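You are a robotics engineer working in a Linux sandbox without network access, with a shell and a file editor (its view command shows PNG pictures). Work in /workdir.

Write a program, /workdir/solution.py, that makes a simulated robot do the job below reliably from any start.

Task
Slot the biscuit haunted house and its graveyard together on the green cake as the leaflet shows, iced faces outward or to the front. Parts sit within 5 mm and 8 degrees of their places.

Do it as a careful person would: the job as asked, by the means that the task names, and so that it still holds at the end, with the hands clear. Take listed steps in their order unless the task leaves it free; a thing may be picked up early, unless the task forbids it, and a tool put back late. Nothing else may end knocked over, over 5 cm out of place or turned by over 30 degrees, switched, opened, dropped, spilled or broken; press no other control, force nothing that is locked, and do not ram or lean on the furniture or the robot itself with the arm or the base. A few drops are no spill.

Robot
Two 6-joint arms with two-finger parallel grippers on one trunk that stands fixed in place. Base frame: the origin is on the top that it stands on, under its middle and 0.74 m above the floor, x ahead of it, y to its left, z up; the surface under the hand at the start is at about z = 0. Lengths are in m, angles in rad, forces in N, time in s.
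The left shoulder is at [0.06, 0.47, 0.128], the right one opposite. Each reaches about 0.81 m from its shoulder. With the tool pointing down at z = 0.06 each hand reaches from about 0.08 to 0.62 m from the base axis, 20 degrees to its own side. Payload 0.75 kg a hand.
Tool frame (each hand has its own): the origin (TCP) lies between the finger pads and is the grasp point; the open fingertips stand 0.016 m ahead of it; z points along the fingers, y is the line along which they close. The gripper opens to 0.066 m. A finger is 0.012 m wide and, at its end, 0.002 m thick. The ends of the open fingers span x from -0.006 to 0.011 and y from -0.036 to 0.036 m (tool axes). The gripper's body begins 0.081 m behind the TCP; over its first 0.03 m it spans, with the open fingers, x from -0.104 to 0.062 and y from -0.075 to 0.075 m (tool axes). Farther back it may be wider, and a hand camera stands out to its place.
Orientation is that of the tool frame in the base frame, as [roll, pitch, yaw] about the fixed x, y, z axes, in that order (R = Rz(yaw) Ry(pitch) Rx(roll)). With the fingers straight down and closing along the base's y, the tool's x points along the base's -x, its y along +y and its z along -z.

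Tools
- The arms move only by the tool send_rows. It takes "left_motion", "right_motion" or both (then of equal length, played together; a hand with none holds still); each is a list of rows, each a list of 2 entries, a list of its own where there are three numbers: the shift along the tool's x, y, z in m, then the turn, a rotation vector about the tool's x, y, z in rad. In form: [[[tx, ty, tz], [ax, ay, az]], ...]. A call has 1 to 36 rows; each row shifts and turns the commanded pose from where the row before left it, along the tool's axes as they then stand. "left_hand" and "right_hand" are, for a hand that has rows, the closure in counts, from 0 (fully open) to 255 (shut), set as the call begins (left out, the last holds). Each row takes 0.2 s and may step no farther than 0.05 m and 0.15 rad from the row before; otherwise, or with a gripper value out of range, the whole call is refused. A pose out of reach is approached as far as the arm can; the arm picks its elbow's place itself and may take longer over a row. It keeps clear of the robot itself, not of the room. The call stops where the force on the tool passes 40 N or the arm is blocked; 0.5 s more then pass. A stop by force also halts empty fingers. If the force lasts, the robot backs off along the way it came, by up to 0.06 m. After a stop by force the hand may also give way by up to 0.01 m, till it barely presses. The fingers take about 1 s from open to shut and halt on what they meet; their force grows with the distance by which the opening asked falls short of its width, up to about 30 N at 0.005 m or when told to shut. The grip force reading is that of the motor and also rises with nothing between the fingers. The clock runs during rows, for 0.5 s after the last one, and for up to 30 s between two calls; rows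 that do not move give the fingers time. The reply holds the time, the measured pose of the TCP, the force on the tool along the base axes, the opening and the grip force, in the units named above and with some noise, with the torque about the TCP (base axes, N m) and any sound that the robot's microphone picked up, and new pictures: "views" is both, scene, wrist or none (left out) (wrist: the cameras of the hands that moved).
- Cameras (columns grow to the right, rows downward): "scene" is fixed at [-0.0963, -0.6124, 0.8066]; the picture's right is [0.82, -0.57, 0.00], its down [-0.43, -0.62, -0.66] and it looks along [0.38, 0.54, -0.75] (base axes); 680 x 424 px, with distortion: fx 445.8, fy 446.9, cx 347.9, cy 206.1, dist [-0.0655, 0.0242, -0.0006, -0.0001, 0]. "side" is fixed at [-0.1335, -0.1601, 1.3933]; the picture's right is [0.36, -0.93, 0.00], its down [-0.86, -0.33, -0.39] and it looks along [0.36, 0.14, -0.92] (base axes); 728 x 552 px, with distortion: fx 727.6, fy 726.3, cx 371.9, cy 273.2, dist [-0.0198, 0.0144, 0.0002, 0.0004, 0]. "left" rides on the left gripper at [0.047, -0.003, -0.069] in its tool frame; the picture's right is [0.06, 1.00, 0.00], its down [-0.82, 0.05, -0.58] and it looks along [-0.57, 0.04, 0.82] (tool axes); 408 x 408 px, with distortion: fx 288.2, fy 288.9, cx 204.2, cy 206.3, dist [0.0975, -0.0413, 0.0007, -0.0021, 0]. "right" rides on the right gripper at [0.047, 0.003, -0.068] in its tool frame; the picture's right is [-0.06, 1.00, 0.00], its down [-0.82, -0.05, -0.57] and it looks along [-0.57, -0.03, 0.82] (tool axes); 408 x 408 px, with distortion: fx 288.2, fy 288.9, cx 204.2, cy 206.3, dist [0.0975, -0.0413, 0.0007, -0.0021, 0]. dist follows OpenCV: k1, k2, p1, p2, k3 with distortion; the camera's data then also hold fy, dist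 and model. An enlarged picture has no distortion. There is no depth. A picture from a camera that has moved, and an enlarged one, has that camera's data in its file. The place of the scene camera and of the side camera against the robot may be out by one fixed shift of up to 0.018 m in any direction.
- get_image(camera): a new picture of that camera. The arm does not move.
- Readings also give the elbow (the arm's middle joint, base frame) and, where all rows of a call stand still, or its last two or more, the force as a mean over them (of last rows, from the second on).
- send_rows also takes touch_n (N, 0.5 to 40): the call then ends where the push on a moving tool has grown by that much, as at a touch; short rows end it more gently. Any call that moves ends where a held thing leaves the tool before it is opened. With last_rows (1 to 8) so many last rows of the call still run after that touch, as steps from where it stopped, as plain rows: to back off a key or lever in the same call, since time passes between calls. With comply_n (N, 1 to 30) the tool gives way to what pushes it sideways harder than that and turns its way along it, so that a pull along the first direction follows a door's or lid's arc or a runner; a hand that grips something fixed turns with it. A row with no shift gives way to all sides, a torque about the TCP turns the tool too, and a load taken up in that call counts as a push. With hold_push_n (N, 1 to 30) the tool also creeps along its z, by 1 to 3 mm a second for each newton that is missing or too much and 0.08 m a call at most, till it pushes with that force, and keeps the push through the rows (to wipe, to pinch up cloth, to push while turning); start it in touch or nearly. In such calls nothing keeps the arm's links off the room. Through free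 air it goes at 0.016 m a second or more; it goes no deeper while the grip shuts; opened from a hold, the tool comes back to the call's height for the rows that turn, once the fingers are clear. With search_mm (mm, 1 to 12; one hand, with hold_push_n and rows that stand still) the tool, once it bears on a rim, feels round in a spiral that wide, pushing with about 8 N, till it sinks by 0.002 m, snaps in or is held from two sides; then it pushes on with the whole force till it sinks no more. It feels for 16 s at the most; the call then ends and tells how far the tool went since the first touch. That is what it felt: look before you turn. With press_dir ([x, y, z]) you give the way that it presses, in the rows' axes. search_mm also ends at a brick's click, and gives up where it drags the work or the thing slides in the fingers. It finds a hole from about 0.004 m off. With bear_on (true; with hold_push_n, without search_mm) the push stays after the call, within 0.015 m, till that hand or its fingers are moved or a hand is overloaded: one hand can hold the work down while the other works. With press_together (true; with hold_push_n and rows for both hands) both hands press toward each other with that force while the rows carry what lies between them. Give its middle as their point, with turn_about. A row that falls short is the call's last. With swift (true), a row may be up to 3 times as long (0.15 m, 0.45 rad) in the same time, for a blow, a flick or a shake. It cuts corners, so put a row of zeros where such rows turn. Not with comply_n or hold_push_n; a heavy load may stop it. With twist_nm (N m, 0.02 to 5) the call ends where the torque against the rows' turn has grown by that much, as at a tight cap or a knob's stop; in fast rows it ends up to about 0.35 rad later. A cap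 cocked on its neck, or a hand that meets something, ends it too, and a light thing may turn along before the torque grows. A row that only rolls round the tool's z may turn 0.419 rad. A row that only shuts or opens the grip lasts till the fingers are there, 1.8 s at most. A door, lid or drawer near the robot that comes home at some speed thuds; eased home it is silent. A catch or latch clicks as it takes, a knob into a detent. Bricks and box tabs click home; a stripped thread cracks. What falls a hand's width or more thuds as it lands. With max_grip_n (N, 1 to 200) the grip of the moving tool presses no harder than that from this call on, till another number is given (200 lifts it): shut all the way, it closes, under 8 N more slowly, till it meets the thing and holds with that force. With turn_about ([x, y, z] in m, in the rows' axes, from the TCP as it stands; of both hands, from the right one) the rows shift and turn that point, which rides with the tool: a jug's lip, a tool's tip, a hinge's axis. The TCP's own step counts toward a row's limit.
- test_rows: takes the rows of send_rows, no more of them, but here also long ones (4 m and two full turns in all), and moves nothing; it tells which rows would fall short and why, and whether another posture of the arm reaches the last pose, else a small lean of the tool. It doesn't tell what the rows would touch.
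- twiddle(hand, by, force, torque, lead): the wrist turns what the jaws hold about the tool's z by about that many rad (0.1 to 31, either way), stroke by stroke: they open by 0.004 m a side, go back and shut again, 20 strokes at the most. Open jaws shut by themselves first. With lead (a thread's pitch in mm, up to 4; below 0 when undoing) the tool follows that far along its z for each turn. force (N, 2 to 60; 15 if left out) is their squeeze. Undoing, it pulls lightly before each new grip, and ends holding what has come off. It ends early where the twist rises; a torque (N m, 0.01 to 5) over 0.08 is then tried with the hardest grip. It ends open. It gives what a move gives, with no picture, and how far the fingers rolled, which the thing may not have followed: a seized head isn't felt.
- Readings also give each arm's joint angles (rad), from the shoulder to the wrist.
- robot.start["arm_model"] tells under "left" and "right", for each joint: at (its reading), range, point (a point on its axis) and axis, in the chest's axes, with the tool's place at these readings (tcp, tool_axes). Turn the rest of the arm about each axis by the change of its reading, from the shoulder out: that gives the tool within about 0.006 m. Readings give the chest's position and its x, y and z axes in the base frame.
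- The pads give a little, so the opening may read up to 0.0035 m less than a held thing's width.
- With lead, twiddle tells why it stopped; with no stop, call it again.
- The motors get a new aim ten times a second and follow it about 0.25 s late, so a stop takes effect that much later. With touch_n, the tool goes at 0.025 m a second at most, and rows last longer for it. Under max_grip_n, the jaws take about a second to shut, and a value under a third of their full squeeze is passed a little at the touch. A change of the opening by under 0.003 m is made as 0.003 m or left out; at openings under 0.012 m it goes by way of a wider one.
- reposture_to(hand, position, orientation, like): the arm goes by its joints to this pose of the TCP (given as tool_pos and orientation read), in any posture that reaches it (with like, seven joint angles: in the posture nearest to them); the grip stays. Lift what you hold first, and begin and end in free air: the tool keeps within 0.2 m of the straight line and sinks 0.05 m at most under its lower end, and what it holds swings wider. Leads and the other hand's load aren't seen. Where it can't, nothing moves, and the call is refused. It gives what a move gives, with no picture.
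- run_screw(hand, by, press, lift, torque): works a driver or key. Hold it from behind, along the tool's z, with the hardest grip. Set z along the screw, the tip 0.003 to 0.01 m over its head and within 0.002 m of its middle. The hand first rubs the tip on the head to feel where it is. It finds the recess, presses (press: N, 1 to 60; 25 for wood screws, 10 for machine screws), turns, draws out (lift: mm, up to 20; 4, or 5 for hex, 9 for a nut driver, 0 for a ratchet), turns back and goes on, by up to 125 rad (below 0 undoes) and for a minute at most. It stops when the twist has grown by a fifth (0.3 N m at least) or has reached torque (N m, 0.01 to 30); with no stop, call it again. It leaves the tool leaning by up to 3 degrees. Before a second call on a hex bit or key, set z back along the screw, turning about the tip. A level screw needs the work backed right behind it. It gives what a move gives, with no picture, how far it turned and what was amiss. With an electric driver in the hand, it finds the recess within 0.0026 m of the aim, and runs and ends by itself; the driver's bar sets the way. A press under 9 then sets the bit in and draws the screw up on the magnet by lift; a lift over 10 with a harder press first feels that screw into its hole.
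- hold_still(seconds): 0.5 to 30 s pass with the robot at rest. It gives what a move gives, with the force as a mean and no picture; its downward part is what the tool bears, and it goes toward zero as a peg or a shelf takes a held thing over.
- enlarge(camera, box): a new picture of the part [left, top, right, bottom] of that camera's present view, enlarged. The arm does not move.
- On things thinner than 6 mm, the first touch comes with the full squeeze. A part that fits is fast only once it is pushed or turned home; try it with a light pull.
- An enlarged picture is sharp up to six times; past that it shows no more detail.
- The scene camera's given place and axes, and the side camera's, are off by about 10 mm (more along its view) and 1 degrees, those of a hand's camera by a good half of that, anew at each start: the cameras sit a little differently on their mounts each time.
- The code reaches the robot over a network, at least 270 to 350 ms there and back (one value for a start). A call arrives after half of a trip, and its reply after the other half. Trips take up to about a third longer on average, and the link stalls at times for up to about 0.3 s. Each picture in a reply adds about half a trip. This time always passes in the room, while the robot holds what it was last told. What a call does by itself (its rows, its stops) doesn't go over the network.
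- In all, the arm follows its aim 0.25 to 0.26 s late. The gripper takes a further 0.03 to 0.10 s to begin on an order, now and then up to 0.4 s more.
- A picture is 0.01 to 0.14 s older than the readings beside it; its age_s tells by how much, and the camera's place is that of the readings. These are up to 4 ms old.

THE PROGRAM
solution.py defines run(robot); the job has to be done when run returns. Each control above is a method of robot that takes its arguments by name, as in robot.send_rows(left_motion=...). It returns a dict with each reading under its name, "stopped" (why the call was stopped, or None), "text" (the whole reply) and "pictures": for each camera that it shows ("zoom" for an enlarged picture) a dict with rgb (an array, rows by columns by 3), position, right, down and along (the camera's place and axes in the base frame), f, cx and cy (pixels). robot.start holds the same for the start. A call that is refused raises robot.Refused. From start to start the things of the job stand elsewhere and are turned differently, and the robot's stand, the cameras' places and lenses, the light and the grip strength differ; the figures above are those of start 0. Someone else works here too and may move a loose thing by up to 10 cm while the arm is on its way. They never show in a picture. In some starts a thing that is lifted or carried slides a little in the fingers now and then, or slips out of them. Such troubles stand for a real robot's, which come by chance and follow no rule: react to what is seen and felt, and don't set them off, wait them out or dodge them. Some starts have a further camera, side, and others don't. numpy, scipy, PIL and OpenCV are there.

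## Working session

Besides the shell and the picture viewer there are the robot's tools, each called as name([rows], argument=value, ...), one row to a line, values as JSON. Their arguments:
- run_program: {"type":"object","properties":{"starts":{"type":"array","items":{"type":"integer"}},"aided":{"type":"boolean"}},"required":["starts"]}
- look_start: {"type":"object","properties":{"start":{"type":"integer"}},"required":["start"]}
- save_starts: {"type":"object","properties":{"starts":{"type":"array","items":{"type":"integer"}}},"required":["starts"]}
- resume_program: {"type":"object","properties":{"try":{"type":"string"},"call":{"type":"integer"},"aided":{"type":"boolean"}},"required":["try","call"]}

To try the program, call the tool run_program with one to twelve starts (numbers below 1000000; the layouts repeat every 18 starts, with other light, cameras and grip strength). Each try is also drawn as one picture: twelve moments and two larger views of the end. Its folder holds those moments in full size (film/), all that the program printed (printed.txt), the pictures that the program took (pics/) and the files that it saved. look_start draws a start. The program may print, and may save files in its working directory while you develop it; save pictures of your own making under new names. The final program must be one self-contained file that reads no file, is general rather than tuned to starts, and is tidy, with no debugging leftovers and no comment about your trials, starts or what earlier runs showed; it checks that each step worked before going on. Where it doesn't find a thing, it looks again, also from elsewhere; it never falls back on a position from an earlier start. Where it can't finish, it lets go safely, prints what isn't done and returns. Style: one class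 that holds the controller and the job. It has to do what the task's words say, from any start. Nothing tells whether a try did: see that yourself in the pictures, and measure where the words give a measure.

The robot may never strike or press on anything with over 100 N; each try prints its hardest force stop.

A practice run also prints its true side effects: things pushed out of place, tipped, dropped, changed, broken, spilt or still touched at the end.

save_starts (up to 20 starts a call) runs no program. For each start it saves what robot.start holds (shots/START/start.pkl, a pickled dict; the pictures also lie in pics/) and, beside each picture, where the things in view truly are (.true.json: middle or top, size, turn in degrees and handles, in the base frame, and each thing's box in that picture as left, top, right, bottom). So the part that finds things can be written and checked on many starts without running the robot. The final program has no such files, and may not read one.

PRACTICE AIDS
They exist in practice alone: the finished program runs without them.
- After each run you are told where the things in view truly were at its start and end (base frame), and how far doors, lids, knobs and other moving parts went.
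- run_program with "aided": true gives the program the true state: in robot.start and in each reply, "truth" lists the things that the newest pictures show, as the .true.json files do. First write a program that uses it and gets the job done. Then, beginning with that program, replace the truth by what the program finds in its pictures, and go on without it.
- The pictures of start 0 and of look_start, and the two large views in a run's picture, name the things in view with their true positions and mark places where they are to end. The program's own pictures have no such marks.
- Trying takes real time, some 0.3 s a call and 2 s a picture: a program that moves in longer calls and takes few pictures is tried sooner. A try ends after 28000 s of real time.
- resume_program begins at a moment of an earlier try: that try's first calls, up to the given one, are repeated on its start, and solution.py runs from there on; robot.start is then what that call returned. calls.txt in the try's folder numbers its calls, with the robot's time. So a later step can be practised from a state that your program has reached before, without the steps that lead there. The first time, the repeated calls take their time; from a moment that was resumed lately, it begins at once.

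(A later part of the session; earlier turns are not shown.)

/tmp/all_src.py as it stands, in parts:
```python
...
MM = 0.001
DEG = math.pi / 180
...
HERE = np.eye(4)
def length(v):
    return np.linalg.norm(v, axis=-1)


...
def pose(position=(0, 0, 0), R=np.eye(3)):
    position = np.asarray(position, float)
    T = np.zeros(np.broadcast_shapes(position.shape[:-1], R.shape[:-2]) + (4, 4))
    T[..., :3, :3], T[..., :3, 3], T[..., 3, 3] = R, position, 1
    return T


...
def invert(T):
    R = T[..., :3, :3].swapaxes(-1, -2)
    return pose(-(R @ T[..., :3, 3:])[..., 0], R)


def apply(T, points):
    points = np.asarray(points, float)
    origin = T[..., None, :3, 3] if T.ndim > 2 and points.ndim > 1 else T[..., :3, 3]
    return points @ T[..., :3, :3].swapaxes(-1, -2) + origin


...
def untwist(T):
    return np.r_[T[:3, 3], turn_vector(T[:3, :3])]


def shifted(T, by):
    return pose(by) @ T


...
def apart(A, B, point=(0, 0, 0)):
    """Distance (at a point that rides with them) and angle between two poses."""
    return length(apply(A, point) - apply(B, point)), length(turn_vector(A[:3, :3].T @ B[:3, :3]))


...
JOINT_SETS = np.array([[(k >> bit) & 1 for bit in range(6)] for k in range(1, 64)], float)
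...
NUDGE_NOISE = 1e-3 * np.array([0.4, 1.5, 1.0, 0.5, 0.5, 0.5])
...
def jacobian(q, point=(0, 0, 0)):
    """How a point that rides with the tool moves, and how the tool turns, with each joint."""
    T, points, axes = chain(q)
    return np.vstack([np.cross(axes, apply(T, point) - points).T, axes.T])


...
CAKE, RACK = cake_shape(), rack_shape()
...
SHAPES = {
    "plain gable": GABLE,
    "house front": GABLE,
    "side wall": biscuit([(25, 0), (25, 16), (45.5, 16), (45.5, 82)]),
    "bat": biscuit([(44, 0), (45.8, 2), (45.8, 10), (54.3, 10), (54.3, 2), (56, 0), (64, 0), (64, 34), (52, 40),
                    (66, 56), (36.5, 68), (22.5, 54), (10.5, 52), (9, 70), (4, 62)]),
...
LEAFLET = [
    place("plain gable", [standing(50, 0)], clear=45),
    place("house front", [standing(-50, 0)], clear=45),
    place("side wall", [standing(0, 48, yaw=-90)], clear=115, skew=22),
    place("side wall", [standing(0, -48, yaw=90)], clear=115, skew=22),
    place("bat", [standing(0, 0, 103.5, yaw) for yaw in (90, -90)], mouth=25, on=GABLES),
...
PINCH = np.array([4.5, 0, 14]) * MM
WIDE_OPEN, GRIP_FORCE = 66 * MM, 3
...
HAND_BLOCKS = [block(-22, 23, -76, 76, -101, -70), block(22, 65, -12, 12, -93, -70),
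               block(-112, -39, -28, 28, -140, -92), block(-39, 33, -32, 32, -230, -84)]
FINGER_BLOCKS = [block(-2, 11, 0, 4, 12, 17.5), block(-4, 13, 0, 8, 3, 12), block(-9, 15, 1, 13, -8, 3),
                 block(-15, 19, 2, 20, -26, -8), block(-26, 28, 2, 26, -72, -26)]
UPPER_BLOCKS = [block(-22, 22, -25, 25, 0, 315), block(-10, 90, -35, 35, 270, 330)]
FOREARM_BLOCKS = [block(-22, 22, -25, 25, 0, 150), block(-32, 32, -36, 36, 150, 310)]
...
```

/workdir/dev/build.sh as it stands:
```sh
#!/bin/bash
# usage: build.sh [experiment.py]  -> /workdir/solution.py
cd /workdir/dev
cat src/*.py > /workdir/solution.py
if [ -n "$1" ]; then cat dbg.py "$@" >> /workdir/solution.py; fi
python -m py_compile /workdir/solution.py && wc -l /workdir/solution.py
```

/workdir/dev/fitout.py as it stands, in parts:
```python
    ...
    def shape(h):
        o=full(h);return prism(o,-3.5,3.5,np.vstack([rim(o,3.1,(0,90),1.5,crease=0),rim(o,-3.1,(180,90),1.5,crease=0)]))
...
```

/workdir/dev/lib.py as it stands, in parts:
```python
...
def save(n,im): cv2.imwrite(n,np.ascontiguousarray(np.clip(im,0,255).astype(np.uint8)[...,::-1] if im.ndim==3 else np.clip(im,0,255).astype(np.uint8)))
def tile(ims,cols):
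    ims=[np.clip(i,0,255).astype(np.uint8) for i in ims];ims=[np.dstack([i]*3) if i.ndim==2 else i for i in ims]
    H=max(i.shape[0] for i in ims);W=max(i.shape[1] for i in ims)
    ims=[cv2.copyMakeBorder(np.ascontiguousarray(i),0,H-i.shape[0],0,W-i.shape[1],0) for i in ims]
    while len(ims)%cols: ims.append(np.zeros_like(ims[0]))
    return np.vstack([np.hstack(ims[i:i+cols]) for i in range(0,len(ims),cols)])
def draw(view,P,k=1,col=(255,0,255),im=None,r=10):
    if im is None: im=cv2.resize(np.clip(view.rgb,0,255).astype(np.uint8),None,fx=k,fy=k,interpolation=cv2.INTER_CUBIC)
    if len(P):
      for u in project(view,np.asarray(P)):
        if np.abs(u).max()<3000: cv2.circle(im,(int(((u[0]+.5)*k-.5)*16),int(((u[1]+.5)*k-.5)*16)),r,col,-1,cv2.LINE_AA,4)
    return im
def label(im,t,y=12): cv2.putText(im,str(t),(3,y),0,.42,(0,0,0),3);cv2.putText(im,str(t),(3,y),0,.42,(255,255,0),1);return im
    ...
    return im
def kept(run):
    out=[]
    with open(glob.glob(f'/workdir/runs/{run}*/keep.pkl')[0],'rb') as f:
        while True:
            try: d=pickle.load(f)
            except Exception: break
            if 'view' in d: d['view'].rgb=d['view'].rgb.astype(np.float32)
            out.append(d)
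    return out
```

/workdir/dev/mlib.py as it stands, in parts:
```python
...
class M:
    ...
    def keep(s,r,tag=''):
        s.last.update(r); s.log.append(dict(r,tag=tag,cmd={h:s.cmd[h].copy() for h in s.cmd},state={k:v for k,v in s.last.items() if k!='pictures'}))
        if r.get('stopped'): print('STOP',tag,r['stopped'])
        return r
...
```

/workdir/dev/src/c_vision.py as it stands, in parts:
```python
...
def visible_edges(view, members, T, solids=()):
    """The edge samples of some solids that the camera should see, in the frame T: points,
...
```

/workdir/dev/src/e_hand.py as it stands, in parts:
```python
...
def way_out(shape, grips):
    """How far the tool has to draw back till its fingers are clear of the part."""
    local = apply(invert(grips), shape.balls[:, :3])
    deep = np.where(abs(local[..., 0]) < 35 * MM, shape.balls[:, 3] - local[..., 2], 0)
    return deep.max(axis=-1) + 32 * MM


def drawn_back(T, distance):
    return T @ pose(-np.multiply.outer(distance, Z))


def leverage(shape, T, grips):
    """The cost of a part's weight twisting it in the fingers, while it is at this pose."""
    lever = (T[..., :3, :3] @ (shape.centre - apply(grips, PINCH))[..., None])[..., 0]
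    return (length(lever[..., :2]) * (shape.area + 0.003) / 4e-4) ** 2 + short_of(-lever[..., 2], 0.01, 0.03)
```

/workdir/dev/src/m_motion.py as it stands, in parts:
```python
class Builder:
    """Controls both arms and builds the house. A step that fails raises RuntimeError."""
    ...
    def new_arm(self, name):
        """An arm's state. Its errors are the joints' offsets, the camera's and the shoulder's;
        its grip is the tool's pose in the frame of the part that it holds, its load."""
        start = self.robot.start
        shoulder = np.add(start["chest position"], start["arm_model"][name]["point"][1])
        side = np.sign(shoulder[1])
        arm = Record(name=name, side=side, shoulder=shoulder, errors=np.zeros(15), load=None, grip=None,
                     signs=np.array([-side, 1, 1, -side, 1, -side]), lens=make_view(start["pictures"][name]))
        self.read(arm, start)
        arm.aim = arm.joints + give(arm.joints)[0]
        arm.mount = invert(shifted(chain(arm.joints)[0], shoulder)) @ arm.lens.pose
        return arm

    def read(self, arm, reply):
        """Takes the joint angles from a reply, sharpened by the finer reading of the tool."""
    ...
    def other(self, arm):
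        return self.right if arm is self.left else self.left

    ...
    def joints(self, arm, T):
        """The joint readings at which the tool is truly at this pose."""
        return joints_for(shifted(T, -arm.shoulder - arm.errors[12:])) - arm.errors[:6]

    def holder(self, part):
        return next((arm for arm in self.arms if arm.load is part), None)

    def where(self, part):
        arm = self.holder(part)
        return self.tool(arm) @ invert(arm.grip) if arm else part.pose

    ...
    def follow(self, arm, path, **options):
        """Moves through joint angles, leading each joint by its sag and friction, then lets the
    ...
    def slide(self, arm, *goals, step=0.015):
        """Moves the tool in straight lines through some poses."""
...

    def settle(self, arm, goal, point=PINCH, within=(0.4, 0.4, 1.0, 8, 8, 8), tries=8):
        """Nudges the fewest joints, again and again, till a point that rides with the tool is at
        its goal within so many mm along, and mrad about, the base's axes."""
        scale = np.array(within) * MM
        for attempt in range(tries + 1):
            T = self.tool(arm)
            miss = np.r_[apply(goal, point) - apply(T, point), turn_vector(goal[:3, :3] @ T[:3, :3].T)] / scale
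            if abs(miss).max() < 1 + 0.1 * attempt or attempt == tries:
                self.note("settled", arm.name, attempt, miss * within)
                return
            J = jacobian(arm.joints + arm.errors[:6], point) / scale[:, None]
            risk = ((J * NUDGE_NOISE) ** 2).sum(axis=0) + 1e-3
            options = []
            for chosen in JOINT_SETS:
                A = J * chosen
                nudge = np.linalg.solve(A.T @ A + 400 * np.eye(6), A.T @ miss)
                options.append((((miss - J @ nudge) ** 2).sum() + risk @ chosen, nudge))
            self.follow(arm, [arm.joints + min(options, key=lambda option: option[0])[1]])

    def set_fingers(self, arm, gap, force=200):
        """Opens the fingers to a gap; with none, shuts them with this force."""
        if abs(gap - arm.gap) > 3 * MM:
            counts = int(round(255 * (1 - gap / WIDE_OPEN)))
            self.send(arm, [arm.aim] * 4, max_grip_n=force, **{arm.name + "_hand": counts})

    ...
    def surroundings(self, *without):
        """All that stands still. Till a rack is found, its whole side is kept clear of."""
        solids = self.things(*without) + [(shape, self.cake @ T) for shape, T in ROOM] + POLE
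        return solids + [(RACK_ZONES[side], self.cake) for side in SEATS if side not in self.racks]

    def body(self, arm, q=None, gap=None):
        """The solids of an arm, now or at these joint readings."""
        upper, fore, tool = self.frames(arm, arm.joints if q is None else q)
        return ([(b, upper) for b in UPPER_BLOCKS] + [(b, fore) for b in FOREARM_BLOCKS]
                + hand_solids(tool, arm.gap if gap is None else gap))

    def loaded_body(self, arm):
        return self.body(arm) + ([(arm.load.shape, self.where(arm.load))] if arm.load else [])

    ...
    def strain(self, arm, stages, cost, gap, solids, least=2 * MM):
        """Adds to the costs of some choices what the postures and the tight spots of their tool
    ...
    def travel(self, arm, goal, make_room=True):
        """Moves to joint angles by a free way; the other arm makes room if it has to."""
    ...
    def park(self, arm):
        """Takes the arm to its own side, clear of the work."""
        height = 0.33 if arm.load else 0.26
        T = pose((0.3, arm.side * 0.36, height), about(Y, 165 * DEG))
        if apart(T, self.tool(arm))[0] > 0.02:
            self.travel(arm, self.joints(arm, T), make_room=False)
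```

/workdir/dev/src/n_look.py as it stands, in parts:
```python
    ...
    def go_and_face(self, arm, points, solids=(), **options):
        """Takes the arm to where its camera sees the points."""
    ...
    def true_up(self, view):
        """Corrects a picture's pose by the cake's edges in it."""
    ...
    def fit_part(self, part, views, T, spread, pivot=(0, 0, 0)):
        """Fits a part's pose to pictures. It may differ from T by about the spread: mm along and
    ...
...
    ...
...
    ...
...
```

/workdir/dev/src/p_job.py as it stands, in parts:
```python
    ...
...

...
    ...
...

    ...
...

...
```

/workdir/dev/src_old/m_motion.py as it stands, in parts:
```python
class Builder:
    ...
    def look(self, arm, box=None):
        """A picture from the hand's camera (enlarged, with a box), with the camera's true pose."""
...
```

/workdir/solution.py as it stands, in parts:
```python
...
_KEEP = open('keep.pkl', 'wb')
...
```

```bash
        self.sightings.append(Record(arm=view.arm, joints=view.joints, camera=camera, weight=np.linalg.inv(covariance)))
        self.calibrate()

    def rough_cake(self, view):
        """Where the green patch in a picture puts the cake, or None."""
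        mask, ground = from_above(view, (greenness(view.rgb) > 0.22).astype(np.float32), CAKE_TOP)
        cover, T = match_slab(mask, ground, CAKE, np.arange(-30, 31, 3) * DEG)
        return T if cover > 0.25 else None

    def find_cake(self, view, near):
        """Fits the cake to a hand's picture, though the camera's pose is only roughly known."""
        poses = [near @ turned_at(CAKE_MIDDLE, flat_pose(0, 0, z, yaw))
                 for yaw in np.arange(-15, 16, 2.5) * DEG for z in (-0.02, 0, 0.02)]
        green = Record(**vars(view))
        green.tones = np.clip(greenness(view.rgb), 0, 0.4)
        T = search([(green, visible_edges(view, [(CAKE, near)], near))], poses,
                   grid((4 * MM * X, 15), (4 * MM * Y, 15)), 2.5)
        for reaches in ((9, 7, 5, 4, 3, 2), (3, 2, 2)):
            fit = refine([(view, visible_edges(view, [(CAKE, T)], T, self.in_view()[1:]))], T, [0.02] * 3 + [0.1] * 3, reaches)
            T = fit.pose
        self.note("cake", view.arm.name, round(fit.support, 2), fit.count, untwist(invert(near) @ fit.pose) * 1e3)
        return fit if fit.support > 0.6 and fit.count > 120 else None

    def cake_view(self, arm, tried):
        """A posture that shows the cake from well above all things, unlike those tried."""
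        count, target = 4000, apply(self.cake, CAKE_MIDDLE)
        rise, heading, roll = self.random.uniform((40, -90, -180), (85, 90, 180), (count, 3)).T * DEG
        R = about(Z, heading) @ about(Y, 90 * DEG + rise) @ about(Z, roll)
        tools = pose(target - self.random.uniform(0.27, 0.34, (count, 1)) * R[..., 2], R) @ invert(self.mount(arm))
        q, hand = self.joints(arm, tools), apply(tools, hand_balls(WIDE_OPEN)[:, :3])
        low, high = hand.min(axis=1), hand.max(axis=1)
        q = q[(spare_travel(q) > 0.15) & (abs(q[:, 3]) < 1.3) & (low[:, 2] > 0.21) & (low[:, 0] > 0.1)
              & (high[:, 0] < target[0] + 0.07) & (arm.side * tools[:, 1, 3] > -0.1)]
        q = q[self.room(arm, q, self.surroundings() + self.body(self.other(arm))) >= 0.02]
        weights = np.array([3, 2, 2, 1.5, 1.5, 0.7])
        if not tried:
            return q[np.argmin(length((q - np.median(q, axis=0)) * weights))]
        return q[np.argmax(length((q[:, None] - np.array(tried)) * weights).min(axis=1))]

    def learn_arms(self):
        """Finds the cake and looks at it from many postures, till both arms are calibrated."""
        self.cake = self.rough_cake(make_view(self.robot.start["pictures"]["scene"]))
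        if self.cake is None:
            self.cake = flat_pose(0.36, 0.1, CAKE_TOP, 0)
        for arm in self.arms:
            self.park(arm)
        for arm in self.arms:
            tried, seen = [], 0
            while seen < 7:
                if len(tried) == 16:
                    raise RuntimeError("the cake is not to be seen")
                tried.append(self.cake_view(arm, tried))
                self.travel(arm, tried[-1])
                view = self.look(arm)
                near = self.cake if seen else self.rough_cake(view)
                fit = self.find_cake(view, near) if near is not None else None
                if fit:
                    self.add_sighting(view, fit)
                    seen += 1
            self.note("errors", arm.errors * 1e3, self.cake[:3, 3] * 1e3, yaw_of(self.cake) / DEG, np.array([s.misfit for s in self.sightings]))
            self.park(arm)

    # ------------------------------------------------------------ finding things

    def rack_members(self, side, T):
        return [(RACK, T)] + [(part.shape, T @ part.seat) for part in self.parts if part.rack == side]

    def fit_rack(self, side, view, T, shift, yaw):
        """Fits a rack with its parts to a picture, within this shift and yaw of T; whether it was there."""
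        def sights(T):
            members = self.rack_members(side, T)
            return [(view, visible_edges(view, members, T, members))]

        step = 4 * MM if shift > 0.02 else 1.5 * MM
        poses = [T @ turned_at(RACK.middle, spin(Z, a)) for a in np.arange(-yaw, yaw + 1e-6, step / 0.12)]
        start = T
        T = search(sights(T), poses, grid((step * X, int(shift / step)), (step * Y, int(shift / step))), 2.5)
        for reaches in ((7, 5, 4, 3), (3, 2, 2)):
            fit = refine(sights(T), T, (0.01, 0.01, 0.5 * MM, 0.001, 0.001, 0.1), reaches)
            T = flat_pose(*fit.pose[:2, 3], 0, yaw_of(fit.pose))
        self.note("rack", side, round(fit.support, 2), fit.count, untwist(invert(start) @ T) * 1e3)
        self.keep("rack", [view], side, start, T, self.rack_members(side, T))
        if fit.support < 0.5:
            return False
        self.racks[side] = T
        for part in self.parts:
            if part.rack == side:
                part.pose = T @ part.seat
        return True

    def find_rack(self, arm):
        """Looks for the rack on an arm's side of the cake."""
        zone, eyes = RACK_ZONES[arm.name], []
        near = self.racks.get(arm.name, self.cake @ pose(zone.middle * (1, 1, 0) - RACK.middle * (1, 1, 0) - CAKE_TOP * Z))
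        for _ in range(4):
            points = apply(near, RACK.middle + grid((0.06 * X, 2), (0.06 * Y, 2)) + 0.16 * Z)
            self.go_and_face(arm, [points - 0.12 * Z], near=0.3, far=0.38, steep=(50, 75), unlike=eyes)
            view = self.look(arm)
            if self.fit_rack(arm.name, view, near, 0.11, 30 * DEG):
                return
            eyes.append(view.pose[:3, 3])
        raise RuntimeError(f"the {arm.name} rack is not to be seen")
E
cat > p_job.py <<'E'

    # ------------------------------------------------------------ planning

    def opening(self, part):
        return 50 * MM if part.shape.round else 22 * MM

    def goals(self, place):
        """The poses that a place stands for, moved along with the parts that carry it."""
        carriers = [part for part in self.parts if part.kind in place.on]
        goals = [self.cake @ T for T in place.poses]
        if not carriers:
            return goals
        seat = place.poses[0][2, 3] * Y + 0.03 * Y
        meant = np.array([apply(self.cake @ part.place.poses[0], seat) for part in carriers])
        found = np.array([apply(part.pose, seat) for part in carriers])
        yaw = 0.0
        if len(carriers) == 2:
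            yaw = np.cross(unit(meant[1] - meant[0]), unit(found[1] - found[0]))[2]
        motion = pose((found - meant).mean(axis=0)) @ turned_at(meant.mean(axis=0), spin(Z, yaw))
        return [motion @ T for T in goals]

    def above(self, place, goal, lift):
        """A part's pose on its way down; it is skewed till shortly before it engages."""
        skew = place.skew * (lift > place.mouth + 6 * MM)
        return pose(goal[:3, 3] + lift * Z, about(Z, skew) @ goal[:3, :3])

    def taking_cost(self, arm, part, grips, cost):
        T, out = part.pose @ grips, way_out(part.shape, grips)
        stages = [T, drawn_back(T, out), drawn_back(T, out / 2), shifted(T, 0.05 * Z)]
        return self.strain(arm, stages, cost + leverage(part.shape, part.pose, grips), self.opening(part),
                           self.surroundings(part))

    def putting_cost(self, arm, part, place, goal, grips, cost):
        T, out = goal @ grips, way_out(part.shape, grips)
        stages = [T, drawn_back(T, out), drawn_back(T, out / 2)]
        stages += [self.above(place, goal, lift) @ grips for lift in np.linspace(place.clear, place.mouth + 8 * MM, 3)]
        return self.strain(arm, stages, cost + leverage(part.shape, goal, grips), self.opening(part),
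                           self.surroundings(part))

    def plan_handover(self, part, giver, first, first_cost, second, second_cost):
        """The best grips for both hands, and a pose of the part at which both can hold it."""
        taker, gap, best = self.other(giver), self.opening(part), Record(cost=np.inf)
        a, b = [self.random.permutation(np.argsort(cost)[:min(1500, np.isfinite(cost).sum())])[:250]
                for cost in (first_cost, second_cost)]
        a, b = [index.ravel() for index in np.meshgrid(a, b)]
        cosine = (first[a, :3, 2] * second[b, :3, 2]).sum(axis=1)
        cost = first_cost[a] + second_cost[b] + short_of(cosine, -0.5, 0.5)
        order = np.argsort(np.where(cosine < 0.4, cost, np.inf))[:min(6000, (cosine < 0.4).sum())]
        a, b, cost = a[order], b[order], cost[order]
        room = room_of(moved_balls(invert(first[a]) @ second[b], hand_balls(gap)), hand_solids(HERE, gap), 0.015)
        cost = np.where(room > 4 * MM, cost + short_of(room, 12 * MM, 5 * MM), np.inf)
        solids, count = self.surroundings(part), 300
        for k in np.argsort(cost)[:min(12, np.isfinite(cost).sum())]:
            if cost[k] > best.cost:
                break
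            A, B = first[a[k]], second[b[k]]
            down = unit(A[:3, 2] + B[:3, 2])
            across = unit(A[:3, 2] - B[:3, 2]) * -giver.side
            level = pose(R=np.array([np.cross(across, -down), across, -down])) @ pose(-part.shape.centre)
            yaw, roll = self.random.uniform(-1, 1, (2, count)) * [[1.2], [0.7]]
            T = pose(self.random.uniform((0.16, -0.15, 0.1), (0.38, 0.15, 0.3), (count, 3))) @ spin(Z, yaw) @ spin(X, roll) @ level
            total = cost[k] + (leverage(part.shape, T, A) + leverage(part.shape, T, B)) / 2 + 3 * T[:, 2, 3]
            total[room_of(moved_balls(T, part.shape.balls), solids) < 0.03] = np.inf
            for arm, G in ((giver, A), (taker, B)):
                total = self.strain(arm, [T @ G, drawn_back(T @ G, way_out(part.shape, G))], total, gap, solids, 12 * MM)
            for n in np.argsort(total)[:4]:
                body = self.body(giver, self.joints(giver, T[n] @ A), gap)
                if total[n] < best.cost and self.room(taker, self.joints(taker, T[n] @ B)[None], body, gap)[0] > 4 * MM:
                    best = Record(cost=total[n], arm=giver, grip=A, meeting=T[n], second=B)
        best.cost += HANDOVER_COST
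        return best

    def plan(self, part, place):
        """The cheapest way to take a part to a place: an arm and its grip, and either the goal, or
        a meeting with the other hand and that hand's grip."""
        grips, quality = random_grips(part.shape, self.random)
        holder = self.holder(part)
        if holder:
            firsts = [(holder, holder.grip[None], np.zeros(1))]
        else:
            firsts = [(arm, grips, self.taking_cost(arm, part, grips, quality)) for arm in self.arms]
        firsts = [first for first in firsts if np.isfinite(first[2]).any()]
        best, goals = Record(cost=np.inf), self.goals(place)
        for arm, first, cost in firsts:
            for k, goal in enumerate(goals):
                total = self.putting_cost(arm, part, place, goal, first, cost)
                if total.min() < best.cost:
                    best = Record(cost=total.min(), arm=arm, grip=first[total.argmin()], meeting=None, goal=k)
        self.note("direct", part.kind, best.cost, [(f[0].name, np.isfinite(f[2]).sum()) for f in firsts])
        for arm, first, cost in firsts:
            if best.cost > cost.min() + HANDOVER_COST + 3:
                last = np.min([self.putting_cost(self.other(arm), part, place, goal, grips, quality) for goal in goals], axis=0)
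                best = min(best, self.plan_handover(part, arm, first, cost, grips, last), key=lambda plan: plan.cost)
        if not np.isfinite(best.cost):
            raise RuntimeError("no grip takes it there")
        self.note("plan", part.kind, best.arm.name, best.cost, "handover" if best.meeting is not None else "", apply(best.grip, PINCH) * 1e3, best.grip[:3, 2])
        return best
E
python - <<'E'
s=open('e_hand.py').read()
s=s.replace("FINGER_BALLS =","JUTTING_BALLS = np.vstack([balls_of(b, 27) for b in HAND_BLOCKS[:3]])\nFINGER_BALLS =",1)
s=s.replace("WIDE_OPEN, GRIP_FORCE = 66 * MM, 3\n","WIDE_OPEN, GRIP_FORCE = 66 * MM, 3\nHANDOVER_COST = 5\n")
open('e_hand.py','w').write(s)
s=open('d_kit.py').read()
s+='''RACK_ZONES = {"left": block(-250, 180, 150, 460, -22, 135), "right": block(-270, 200, -560, -220, -22, 135)}
'''
open('d_kit.py','w').write(s)
s=open('c_vision.py').read()
a=s.index('def edge_maps'); b=s.index('def grid')
s=s[:a]+'''def edge_maps(view, blur):
    """For each of eight directions, how clearly an edge with that normal passes each pixel."""
    image = cv2.GaussianBlur(tones(view), (0, 0), 0.9)
    gx, gy = [np.atleast_3d(cv2.Sobel(image, cv2.CV_32F, 1 - k, k, scale=1 / 8)) for k in (0, 1)]
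    xx, xy, yy = (gx * gx).sum(axis=2), (gx * gy).sum(axis=2), (gy * gy).sum(axis=2)
    total = xx + yy + 1e-9
    maps = []
    for angle in np.arange(8) * math.pi / 8:
        c, s = math.cos(angle), math.sin(angle)
        share = (c * c * xx + 2 * c * s * xy + s * s * yy) / total
        maps.append(cv2.GaussianBlur((share * share) ** 2 * total / (total + 0.03 ** 2), (0, 0), blur))
    return np.array(maps)


def search(sights, poses, shifts, blur):
    """The best of all poses, each moved by all shifts. A sight is a view and edge samples."""
    score = np.zeros((len(poses), len(shifts)))
    for view, edges in sights:
        maps, every = edge_maps(view, blur), max(1, len(edges[0]) // 100)
        points, ways, weight = [a[::every] for a in edges]
        for k, T in enumerate(poses if len(points) else ()):
            placed = apply(T, points)
            _, normal = edge_normals(view, placed, ways @ T[:3, :3].T)
            bins = np.round(np.arctan2(normal[:, 1], normal[:, 0]) * 8 / math.pi).astype(int) % 8
            pixels = project(view, placed + shifts[:, None])
            inside = in_picture(view, pixels, 0)
            pixels = (pixels * inside[..., None] + 0.5).astype(int)
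            score[k] += (maps[bins, pixels[..., 1], pixels[..., 0]] * inside) @ weight * every
    k, n = np.unravel_index(score.argmax(), score.shape)
    return shifted(poses[k], shifts[n])


'''+s[b:]
s=s.replace('''picture". A sight is (view, edge
    samples); spread is how far''','''picture". Spread is how far''')
open('c_vision.py','w').write(s)
E
cd ..; cat > sim.py <<'E'
"""offline planning harness: perfect arms, true poses"""
from lib import *
src=''.join(open(f).read() for f in sorted(glob.glob('/workdir/dev/src/[m-y]*.py')))
VERB=[0]
Builder.note=lambda self,*a: print('   ',*[round(float(x),3) if isinstance(x,(float,np.floating)) else x for x in a]) if VERB[0] else None
Builder.keep=lambda *a:None
F=pickle.load(open('/workdir/dev/fixed.pkl','rb'))
def world(s):
    st=pickle.load(open(f'/workdir/shots/{s}/start.pkl','rb'))
    b=Builder(Record(start=st))
    th={(t['name'],tuple(t['centre'])):t for c in('side','scene') for t in json.load(open(f'/workdir/shots/{s}/pics/000_{c}.true.json'))['things']}.values()
    T=F[s,'side'][1]; b.cake=flat_pose(T[0,3],T[1,3],CAKE_TOP,0)
    for side,ref in (('left','gingerbread house front'),('right','plain gingerbread gable')):
        r=[t for t in th if t['name']==ref][0]; b.racks[side]=flat_pose(*r['centre'][:2],0,(r['yaw']+90)*DEG)
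    for p in b.parts:
        if p.rack: p.pose=b.racks[p.rack]@p.seat
        else:
            t=[t for t in th if 'pump' in t['name']][0]; p.pose=flat_pose(*t['centre'][:2],0,0)@UPRIGHT
            if t['tilt']: p.pose=pose((*t['centre'][:2],.0125))@spin(Z,t['yaw']*DEG)@UPRIGHT@spin(X,t['tilt']*DEG)@pose(-p.shape.centre)
    return b
E
cat > lib.py.new <<'E'
E
rm lib.py.new; python - <<'E'
s=open('lib.py').read()
s=s.replace("for _f in sorted(glob.glob(_d+'/src/*.py')): exec(compile(open(_f).read(),_f,'exec'))","open('/tmp/all_src.py','w').write(''.join(open(_f).read() for _f in sorted(glob.glob(_d+'/src/*.py'))))\nexec(compile(open('/tmp/all_src.py').read(),'/tmp/all_src.py','exec'))")
open('lib.py','w').write(s)
E
cat > t2.py <<'E'
from sim import *
for s in map(int,sys.argv[1:]):
    b=world(s);print('layout',s,b.cake[:2,3])
    for place in LEAFLET:
        part=[p for p in b.parts if p.kind==place.kind and not p.place][0];t=time.time()
        try:
            pl=b.plan(part,place)
            ang=lambda G:round(math.degrees(math.atan2(G[0,2],-G[1,2])))
            print(f'  {part.kind:13s}{pl.arm.name:6s}{pl.cost:5.1f}',(apply(pl.grip,PINCH)[:2]*1e3).round(),ang(pl.grip),*(['HAND',(apply(pl.second,PINCH)[:2]*1e3).round(),ang(pl.second),pl.meeting[:3,3]] if pl.meeting is not None else []),f'{time.time()-t:.1f}s')
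        except RuntimeError as e: print('  ',part.kind,'FAIL',e)
        part.pose=b.cake@place.poses[0];part.place=place;part.rack=None
E
python t2.py 0 16
```

```text
layout 0 [0.38 0.04]
  plain gable  right   0.3 [  0. 119.] -44 0.4s
  house front  left    0.3 [ -1. 123.] 18 0.4s
  side wall    left    0.2 [-0. 72.] -5 0.5s
  side wall    left    7.4 [36. 68.] -52 HAND [11. 76.] 15 [ 0.17 -0.04  0.08] 0.6s
  bat          right   1.2 [18. 42.] -48 0.5s
  roof         right  13.5 [ 3. 82.] 1 HAND [63. 62.] -84 [0.19 0.03 0.13] 0.9s
  roof         right  13.3 [ 2. 71.] 3 HAND [-63.  51.] 82 [0.24 0.04 0.13] 0.9s
  split tree   left    6.4 [-17.  70.] 14 HAND [20. 67.] -74 [ 0.21 -0.02  0.06] 0.7s
  pointed tree left    6.0 [-2. 80.] 50 HAND [21. 50.] -72 [ 0.17 -0.02  0.06] 0.9s
   gravestone FAIL no grip takes it there
  gravestone   left    3.0 [ 2. 50.] 27 0.5s
  gravestone   left    0.1 [-2. 49.] 23 0.6s
  pumpkin      right   1.4 [ 1. 26.] 22 0.2s
  ghost        left    2.6 [-10.  51.] 61 0.5s
  fence        left    1.4 [-24.  41.] 41 0.4s
  fence        right   0.6 [18. 28.] -1 0.5s
layout 16 [0.38 0.21]
  plain gable  left    1.0 [ -5. 119.] 70 0.3s
  house front  left    0.3 [ -1. 123.] 18 0.5s
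  side wall    left    0.2 [ 3. 74.] 3 0.5s
  side wall    left    0.2 [ 3. 74.] 4 0.6s
  bat          left    0.7 [ 2. 55.] 36 0.6s
  roof         right  13.2 [-0. 76.] 2 HAND [63. 60.] -91 [0.22 0.1  0.15] 0.9s
  roof         right  13.4 [-7. 68.] 3 HAND [-65.  60.] 84 [0.13 0.17 0.14] 0.9s
  split tree   left    0.7 [15. 68.] 3 0.3s
  pointed tree left    0.7 [-19.  50.] 55 0.4s
  gravestone   left    0.1 [ 0. 51.] -14 0.6s
  gravestone   left    0.1 [ 1. 50.] -3 0.6s
  gravestone   left    0.1 [-3. 49.] 18 0.6s
   pumpkin FAIL no grip takes it there
  ghost        left    2.6 [-12.  46.] 60 0.4s
  fence        left    0.8 [-23.  30.] 16 0.5s
  fence        right   0.9 [ 4. 30.] -26 0.5s
```

```bash
cd /workdir/dev/src
python - <<'E'
s=open('m_motion.py').read()
a=s.index('    def settle('); b=s.index('    def set_fingers')
s=s[:a]+'''    def settle(self, arm, goal, frame, within, tries=8):
        """Nudges the fewest joints, again and again, till a frame that rides with the tool is at
        its goal within so many mm along, and mrad about, its axes."""
        scale = np.array(within) * MM
        for attempt in range(tries + 1):
            F = self.tool(arm) @ frame
            miss = untwist(invert(F) @ goal @ frame) / scale
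            if abs(miss).max() < 1 + 0.1 * attempt or attempt == tries:
                self.note("settled", arm.name, attempt, miss * within)
                return
            J = np.kron(np.eye(2), F[:3, :3].T) @ jacobian(arm.joints + arm.errors[:6], frame[:3, 3]) / scale[:, None]
            A = J * JOINT_SETS[:, None]
            nudges = np.linalg.solve(A.swapaxes(1, 2) @ A + 400 * np.eye(6), (miss @ A)[..., None])[..., 0]
            risk = JOINT_SETS @ (((J * NUDGE_NOISE) ** 2).sum(axis=0) + 1e-3)
            self.follow(arm, [arm.joints + nudges[np.argmin(length(miss - nudges @ J.T) ** 2 + risk)]])

'''+s[b:]
s=s.replace("load=None, grip=None,\n","load=None, grip=None,\n                     way_back=None,\n")
open('m_motion.py','w').write(s)
E
cat > q_steps.py <<'E'

    # ------------------------------------------------------------ handling a part

    def outline_points(self, part, T):
        return apply(T, part.shape.balls[:, :3])

    def holds(self, arm, part):
        """Whether the fingers' gap fits the part."""
        return 18 * MM < arm.gap < 34 * MM if part.shape.round else 1.5 * MM < arm.gap < 9 * MM

    def check_grip(self, arm, views, spread):
        """Measures how the part lies in the fingers; gives how far that was off (mm)."""
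        part, tool = arm.load, self.tool(arm)
        before = tool @ invert(arm.grip)
        fit = self.fit_part(part, views, before, spread, apply(arm.grip, PINCH))
        if fit.support < 0.4 or fit.count < 25:
            raise RuntimeError("it is not to be seen in the fingers")
        arm.grip = invert(fit.pose) @ tool
        return length(self.outline_points(part, fit.pose) - self.outline_points(part, before)).max() / MM

    def pinch(self, arm, part, grip):
        """Goes in from the drawn-back pose and shuts the fingers lightly on the part."""
        at = self.where(part)
        goal, start = at @ grip, drawn_back(at @ grip, way_out(part.shape, grip))
        self.settle(arm, start, pose(PINCH), (3, 2, 4, 25, 25, 25), 3)
        arm.way_back = start
        self.slide(arm, goal)
        self.settle(arm, goal, pose(PINCH), (1.3, 0.6, 1.3, 15, 20, 15), 6)
        grip = invert(at) @ self.tool(arm)
        self.set_fingers(arm, 0, GRIP_FORCE)
        self.note("pinched", part.kind, arm.gap * 1e3)
        if not self.holds(arm, part):
            raise RuntimeError("the fingers did not close on it")
        grip[2, 3] *= part.shape.round
        return grip

    def let_go(self, arm):
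        """Opens the fingers and draws them off the part."""
        part = arm.load
        part.pose, arm.way_back = self.where(part), drawn_back(self.tool(arm), way_out(part.shape, arm.grip))
        arm.load = None
        self.set_fingers(arm, self.opening(part))
        self.go_back(arm)

    def go_back(self, arm):
        goal, arm.way_back = arm.way_back, None
        self.slide(arm, goal)

    def take(self, arm, part, grip):
        """Picks a part up, after a last look from close by."""
        self.set_fingers(arm, self.opening(part))
        self.travel(arm, self.joints(arm, drawn_back(part.pose @ grip, way_out(part.shape, grip))))
        view, before = self.look(arm), part.pose
        if part.rack and not self.fit_rack(part.rack, view, self.racks[part.rack], 9 * MM, 2.5 * DEG):
            self.find_rack(self.left if part.rack == "left" else self.right)
            raise RuntimeError("its rack has moved")
        spread = (2, 2, 2, 4, 4, 4) if part.shape.round else (0.7, 0.5, 1.5, 3, 1, 0.5)
        fit = self.fit_part(part, [view], part.pose, spread)
        if fit.support < 0.3:
            raise RuntimeError("it is not where it was")
        part.pose = fit.pose
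        arm.grip, arm.load, part.rack = self.pinch(arm, part, grip), part, None
        T = self.tool(arm)
        arm.way_back = None
        self.slide(arm, shifted(T, 20 * MM * Z), step=6 * MM)
        self.slide(arm, shifted(T, 50 * MM * Z))

    def hand_over(self, giver, meeting, grip):
        """Passes the load to the other hand, which takes it with this grip."""
        part, taker = giver.load, self.other(giver)
        self.travel(giver, self.joints(giver, meeting @ giver.grip))
        points = self.outline_points(part, self.where(part))
        self.go_and_face(taker, [points], self.loaded_body(giver), normal=meeting[:3, 2], steep=(0, 60))
        self.check_grip(giver, [self.look(taker, points)], (4, 4, 1.2, 2, 2, 5))
        goal, gap = self.where(part) @ grip, self.opening(part)
        if not np.isfinite(self.strain(taker, [goal[None]], [0], gap, self.body(giver, gap=gap), 0)[0]):
            raise RuntimeError("the hands would meet")
        self.set_fingers(taker, gap)
        self.travel(taker, self.joints(taker, drawn_back(goal, way_out(part.shape, grip))), make_room=False)
        self.check_grip(giver, [self.look(taker)], (0.7, 0.7, 1.5, 2, 2, 0.5))
        taker.grip = self.pinch(taker, part, grip)
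        taker.load, taker.way_back = part, None
        self.let_go(giver)

    def post_watcher(self, arm, place, goal):
        """Takes the free hand to where it sees the load go into its place."""
        part = arm.load
        mouth = self.above(place, goal, place.mouth + 3 * MM)
        tools = [self.tool(arm), mouth @ arm.grip, goal @ arm.grip]
        tools.append(drawn_back(tools[-1], way_out(part.shape, arm.grip)))
        solids = [(part.shape, mouth)] + [s for T in tools for s in self.body(arm, self.joints(arm, T), self.opening(part))]
        edges = apply(self.cake, CAKE.edges[:, :3])
        nearby = edges[np.argsort(length(edges - goal[:3, 3]))[:120:6]] + 2 * MM * Z
        faces = [self.outline_points(part, T) for T in (mouth, self.where(part))]
        self.go_and_face(self.other(arm), [faces[0], nearby, faces[1]], solids, normal=None if part.shape.round else goal[:3, 2])
        return np.vstack([faces[0], nearby])

    def both_views(self, arm, around):
        return [self.true_up(self.look(self.other(arm), around)), self.true_up(self.look(arm))]

    def put(self, arm, place, choice):
        """Lowers the load into its place, lets go, and checks that it sits there."""
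        part, watcher = arm.load, self.other(arm)
        goal = self.goals(place)[choice]

        def at(lift):
            return self.above(place, goal, lift) @ arm.grip

        self.travel(arm, self.joints(arm, at(place.clear)))
        around = self.post_watcher(arm, place, goal)
        view = self.true_up(self.look(watcher, np.vstack([around, self.outline_points(part, self.where(part))])))
        if self.check_grip(arm, [view], (4, 4, 1.2, 2, 2, 5)) > 3:
            if not np.isfinite(self.putting_cost(arm, part, place, goal, arm.grip[None], [0], 0)[0]):
                raise RuntimeError("it has shifted in the fingers")
        arm.way_back = at(place.clear)
        self.settle(arm, at(place.clear), invert(arm.grip), (2, 4, 2, 20, 20, 20), 3)
        self.slide(arm, at(place.mouth + 8 * MM))
        for _ in range(3):
            for _ in range(3):
                self.slide(arm, at(place.mouth + 3 * MM), step=5 * MM)
                views = self.both_views(arm, around)
                for carrier in self.parts:
                    if carrier.kind in place.on:
                        carrier.pose = self.fit_part(carrier, views, carrier.pose, (0.5, 0.3, 0.5, 1, 0.5, 0.2)).pose
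                goal = self.goals(place)[choice]
                if self.check_grip(arm, views, (2, 2, 1.2, 2, 2, 2)) < 3:
                    break
            self.settle(arm, at(place.mouth + 2 * MM), invert(arm.grip), (0.4, 0.9, 0.4, 10, 8, 8))
            self.slide(arm, at(place.mouth - 6 * MM), step=3 * MM)
            self.note("entered", untwist(invert(goal) @ self.where(part)) * 1e3)
            self.check_grip(arm, self.both_views(arm, around), (1.5, 3, 1.2, 2, 2, 3))
            self.note("found", untwist(invert(goal) @ self.where(part)) * 1e3)
            if self.where(part)[2, 3] - goal[2, 3] < place.mouth - 3.5 * MM:
                break
        else:
            raise RuntimeError("it does not go in")
        self.slide(arm, at(1 * MM), step=5 * MM)
        self.settle(arm, at(1 * MM), invert(arm.grip), (1.2, 1.0, 1.2, 15, 20, 15), 4)
        self.let_go(arm)
        fit = self.fit_part(part, self.both_views(arm, around), goal, (1.5, 3, 1.2, 3, 2, 3))
        off, askew = apart(fit.pose, goal, part.shape.centre)
        self.note("PLACED", part.kind, fit.support, untwist(invert(goal) @ fit.pose) * np.repeat([1e3, 1 / DEG], 3))
        part.pose = fit.pose
        if fit.support < 0.4 or off > 3.5 * MM or (askew > 5 * DEG and not part.shape.round):
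            raise RuntimeError("it does not sit right")
        part.place = place

    # ------------------------------------------------------------ the job

    def recover(self):
        """After trouble: notes what has left the fingers, and backs out of tight spots."""
        for arm in self.arms:
            if arm.load and not self.holds(arm, arm.load):
                arm.load.pose, arm.load = None, None
            if arm.way_back is not None:
                if not arm.load:
                    self.set_fingers(arm, max(arm.gap, 22 * MM))
                self.go_back(arm)

    def fill(self, place):
        """Brings a part of the right kind to a place; whether that worked."""
        part = None
        for _ in range(6):
            try:
                self.recover()
                if part is None or part.rack:
                    part = self.choose(place)
                if part.pose is None:
                    raise RuntimeError("lost")
                plan = self.plan(part, place)
                if not self.holder(part):
                    self.take(plan.arm, part, plan.grip)
                if plan.meeting is not None:
                    self.hand_over(plan.arm, plan.meeting, plan.second)
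                    plan = self.plan(part, place)
                if plan.meeting is None:
                    self.put(plan.arm, place, plan.goal)
                    return True
            except RuntimeError as trouble:
                print(f"{place.kind}: {trouble}")
                self.note("TROUBLE", place.kind, trouble)
        return False

    def choose(self, place):
        spare = [part for part in self.parts if part.kind == place.kind and not part.place]
        return spare[self.random.integers(len(spare))]

    def build(self, places=LEAFLET):
        self.learn_arms()
        for arm in self.arms:
            self.find_rack(arm)
        for place in places:
            if not self.fill(place):
                break
        for arm in self.arms:
            self.park(arm)
E
python - <<'E'
s=open('p_job.py').read()
s=s.replace("def putting_cost(self, arm, part, place, goal, grips, cost):","def putting_cost(self, arm, part, place, goal, grips, cost, least=2 * MM):")
s=s.replace('''leverage(part.shape, goal, grips), self.opening(part),
                           self.surroundings(part))''','''leverage(part.shape, goal, grips), self.opening(part),
                           self.surroundings(part), least)''')
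s=s.replace("total = self.putting_cost(arm, part, place, goal, first, cost)","total = self.putting_cost(arm, part, place, goal, first, cost, 0 if holder else 2 * MM)")
open('p_job.py','w').write(s)
E
cd ..; cat > dbg.py <<'E'


# ======== development only
import pickle, traceback, time, os
np.set_printoptions(precision=2, suppress=True, linewidth=220)
_LOG = open('log.txt', 'w'); _KEEP = open('keep.pkl', 'wb'); _T0 = time.time()
def _note(self, *a):
    print(getattr(self, 'calls', 0), *[round(float(x), 3) if isinstance(x, (float, np.floating)) else x for x in a], file=_LOG, flush=True)
Builder.note = _note
class Spy:
    def __init__(s, robot):
        s.r = robot; s.start = robot.start; s.Refused = robot.Refused; s.n = 0; s.last = dict(robot.start); s.b = None; s.pics = 0; s.t = 0
    def __getattr__(s, name):
        def call(**k):
            t = time.time(); r = getattr(s.r, name)(**k); s.t += time.time() - t; s.n += 1; s.last.update(r)
            if r.get('pictures'): s.pics += 1
            if s.b is not None:
                s.b.calls = s.n
                odd = [l for l in r['text'].split('\n') if any(w in l.lower() for w in ('sound', 'heard', 'blocked', 'leant', 'thud', 'crack', 'left the')) and 'none' not in l.lower()]
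                if odd: s.b.note('TEXT', odd)
            return r
        return call
_IDS = {id(v): k for k, v in SHAPES.items()}; _IDS[id(CAKE)] = 'cake'; _IDS[id(RACK)] = 'rack'
for _k, _v in enumerate(FINGER_BLOCKS + HAND_BLOCKS + UPPER_BLOCKS + FOREARM_BLOCKS): _IDS[id(_v)] = _k
def _named(solids): return [(_IDS[id(s)], T) for s, T in solids]
def _keep(self, tag, views, name, prior, result, others):
    V = []
    for v in views:
        d = {a: b for a, b in vars(v).items() if a in ('pose', 'focal', 'centre', 'dist')}
        d.update(jpg=cv2.imencode('.png', v.rgb.astype(np.uint8))[1], vague=_named(v.vague), arm=getattr(getattr(v, 'arm', None), 'name', '')); V.append(d)
    pickle.dump(dict(tag=tag, call=getattr(self, 'calls', 0), views=V, name=name, prior=prior, result=result, others=_named(others), cake=self.cake), _KEEP); _KEEP.flush()
Builder.keep = _keep
def make(robot):
    spy = Spy(robot); b = Builder(spy); spy.b = b; return b
def things(robot):
    t = robot.start['truth']; return t['things'] if isinstance(t, dict) else t
def finish(b):
    print('calls', b.robot.n, 'pics', b.robot.pics, 'robot s', round(b.robot.t), 'all s', round(time.time() - _T0), 'cpu', round(time.process_time()))
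E
cat > x5.py <<'E'
def run(robot):
    b = make(robot)
    try: b.build(LEAFLET[:5])
    except Exception: traceback.print_exc(file=_LOG); print(traceback.format_exc()[-600:])
    finish(b)
E
python - <<'E'
s=open('lib.py').read()
a=s.index('def kept')
s=s[:a]+'''_BY={**SHAPES,'cake':CAKE,'rack':RACK,**dict(enumerate(FINGER_BLOCKS+HAND_BLOCKS+UPPER_BLOCKS+FOREARM_BLOCKS))}
def kept(run):
    out=[]
    with open(glob.glob(f'/workdir/runs/{run}*/keep.pkl')[0],'rb') as f:
        while True:
            try: d=pickle.load(f)
            except Exception: break
            if 'view' in d: d['view'].rgb=d['view'].rgb.astype(np.float32)
            out.append(d)
    return out
def opened(d):
    V=[]
    for v in d['views']:
        v=Record(**v);v.rgb=cv2.imdecode(v.jpg,1).astype(np.float32);v.vague=[(_BY[n],T) for n,T in v.vague];V.append(v)
    return V,[(_BY[n],T) for n,T in d['others']]
def shown(d,k=1,prior=False):
    V,others=opened(d);ims=[]
    for v in V:
        if d['tag']=='rack': e=visible_edges(v,others,HERE,others);im=draw(v,e[0],k,r=7)
        else:
            s=(SHAPES[d['name']],d['result']);im=None
            im=draw(v,visible_edges(v,[(CAKE,d['cake'])],HERE,others[1:]+[s])[0],k,(0,255,255),r=5*k)
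            if prior: im=draw(v,visible_edges(v,[(s[0],d['prior'])],HERE,others)[0],k,(255,255,0),im,r=5*k)
            im=draw(v,visible_edges(v,[s],HERE,others+[s])[0],k,im=im,r=6*k)
        ims.append(label(im,f"{d['call']} {d['name']} {v.arm}"))
    return ims
'''
open('lib.py','w').write(s)
E
cat > show.py <<'E'
# show.py run first last [scale] [cols] [name]
from lib import *
a=sys.argv;k=int(a[4]) if len(a)>4 else 1;cols=int(a[5]) if len(a)>5 else 4
ims=[im for d in kept(a[1]) if int(a[2])<=d['call']<=int(a[3]) and (len(a)<7 or a[6] in d['name']) for im in shown(d,k,k>1)]
print(len(ims));save('/tmp/a.png',tile(ims[:20],cols))
E
./build.sh x5.py
```

```text
1546 /workdir/solution.py
```

run_program(starts=[13])

```text
start 13: the program ran to its end; ended at 388 s after 112 calls; force stops 0; side effects: hh back broken; picture: runs/015_start13/film.png
truly, at the start (base frame, m): gingerbread house front middle [0.435, 0.523, 0.078], turned -83.0 degrees; gingerbread side wall middle [0.278, 0.566, 0.047], turned -83.0 degrees; gingerbread side wall middle [0.294, 0.443, 0.047], turned -83.0 degrees; split tree biscuit middle [0.353, 0.573, 0.057], turned -83.0 degrees; pointed tree biscuit middle [0.368, 0.454, 0.055], turned -83.0 degrees; ghost biscuit middle [0.228, 0.405, 0.041], turned -83.0 degrees; gravestone biscuit middle [0.205, 0.591, 0.035], turned -83.0 degrees; gravestone biscuit middle [0.212, 0.53, 0.035], turned -83.0 degrees; gravestone biscuit middle [0.22, 0.468, 0.035], turned -83.0 degrees; plain gingerbread gable middle [0.45, -0.17, 0.078], turned -90.0 degrees; bat biscuit middle [0.285, -0.17, 0.041], turned -90.0 degrees; roof biscuit middle [0.34, -0.17, 0.053], turned -90.0 degrees; roof biscuit middle [0.395, -0.17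, 0.053], turned -90.0 degrees; sugar pumpkin middle [0.332, -0.349, 0.023], turned -36.0 degrees; fence biscuit middle [0.23, -0.085, 0.032], turned -90.0 degrees; fence biscuit middle [0.23, -0.178, 0.032], turned -90.0 degrees
truly, at the end (base frame, m): gingerbread house front middle [0.435, 0.523, 0.078], turned -83.0 degrees; gingerbread side wall middle [0.278, 0.566, 0.047], turned -83.0 degrees; gingerbread side wall middle [0.294, 0.443, 0.047], turned -83.0 degrees; split tree biscuit middle [0.353, 0.573, 0.057], turned -83.0 degrees; pointed tree biscuit middle [0.368, 0.454, 0.055], turned -83.0 degrees; ghost biscuit middle [0.228, 0.405, 0.041], turned -83.0 degrees; gravestone biscuit middle [0.205, 0.591, 0.035], turned -83.0 degrees; gravestone biscuit middle [0.212, 0.53, 0.035], turned -83.0 degrees; gravestone biscuit middle [0.22, 0.468, 0.035], turned -83.0 degrees; plain gingerbread gable middle [0.449, 0.195, 0.076], turned -90.0 degrees; bat biscuit middle [0.285, -0.17, 0.041], turned -90.0 degrees; roof biscuit middle [0.34, -0.17, 0.053], turned -90.0 degrees; roof biscuit middle [0.395, -0.17, 0.053], turned -90.0 degrees; sugar pumpkin middle [0.332, -0.349, 0.023], turned -36.0 degrees; fence biscuit middle [0.23, -0.085, 0.032], turned -90.0 degrees; fence biscuit middle [0.23, -0.178, 0.032], turned -90.0 degrees
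plain gable: it does not sit right
plain gable: it is not where it was
plain gable: the fingers did not close on it
plain gable: the fingers did not close on it
plain gable: the fingers did not close on it
plain gable: the fingers did not close on it
Traceback (most recent call last):
  File "solution.py", line 1544, in run
    try: b.build(LEAFLET[:5])
         ~~~~~~~^^^^^^^^^^^^^
  File "solution.py", line 1503, in build
    self.park(arm)
    ~~~~~~~~~^^^^^
  File "solution.py", line 970, in park
    self.travel(arm, self.joints(arm, T), make_room=False)
    ~~~~~~~~~~~^^^^^^^^^^^^^^^^^^^^^^^^^^^^^^^^^^^^^^^^^^^
  File "solution.py", line 957, in travel
    raise RuntimeError(f"the {arm.name} arm has no free way")
RuntimeError: the left arm has no free way

calls 112 pics 29 robot s 244 all s 261 cpu 18
```

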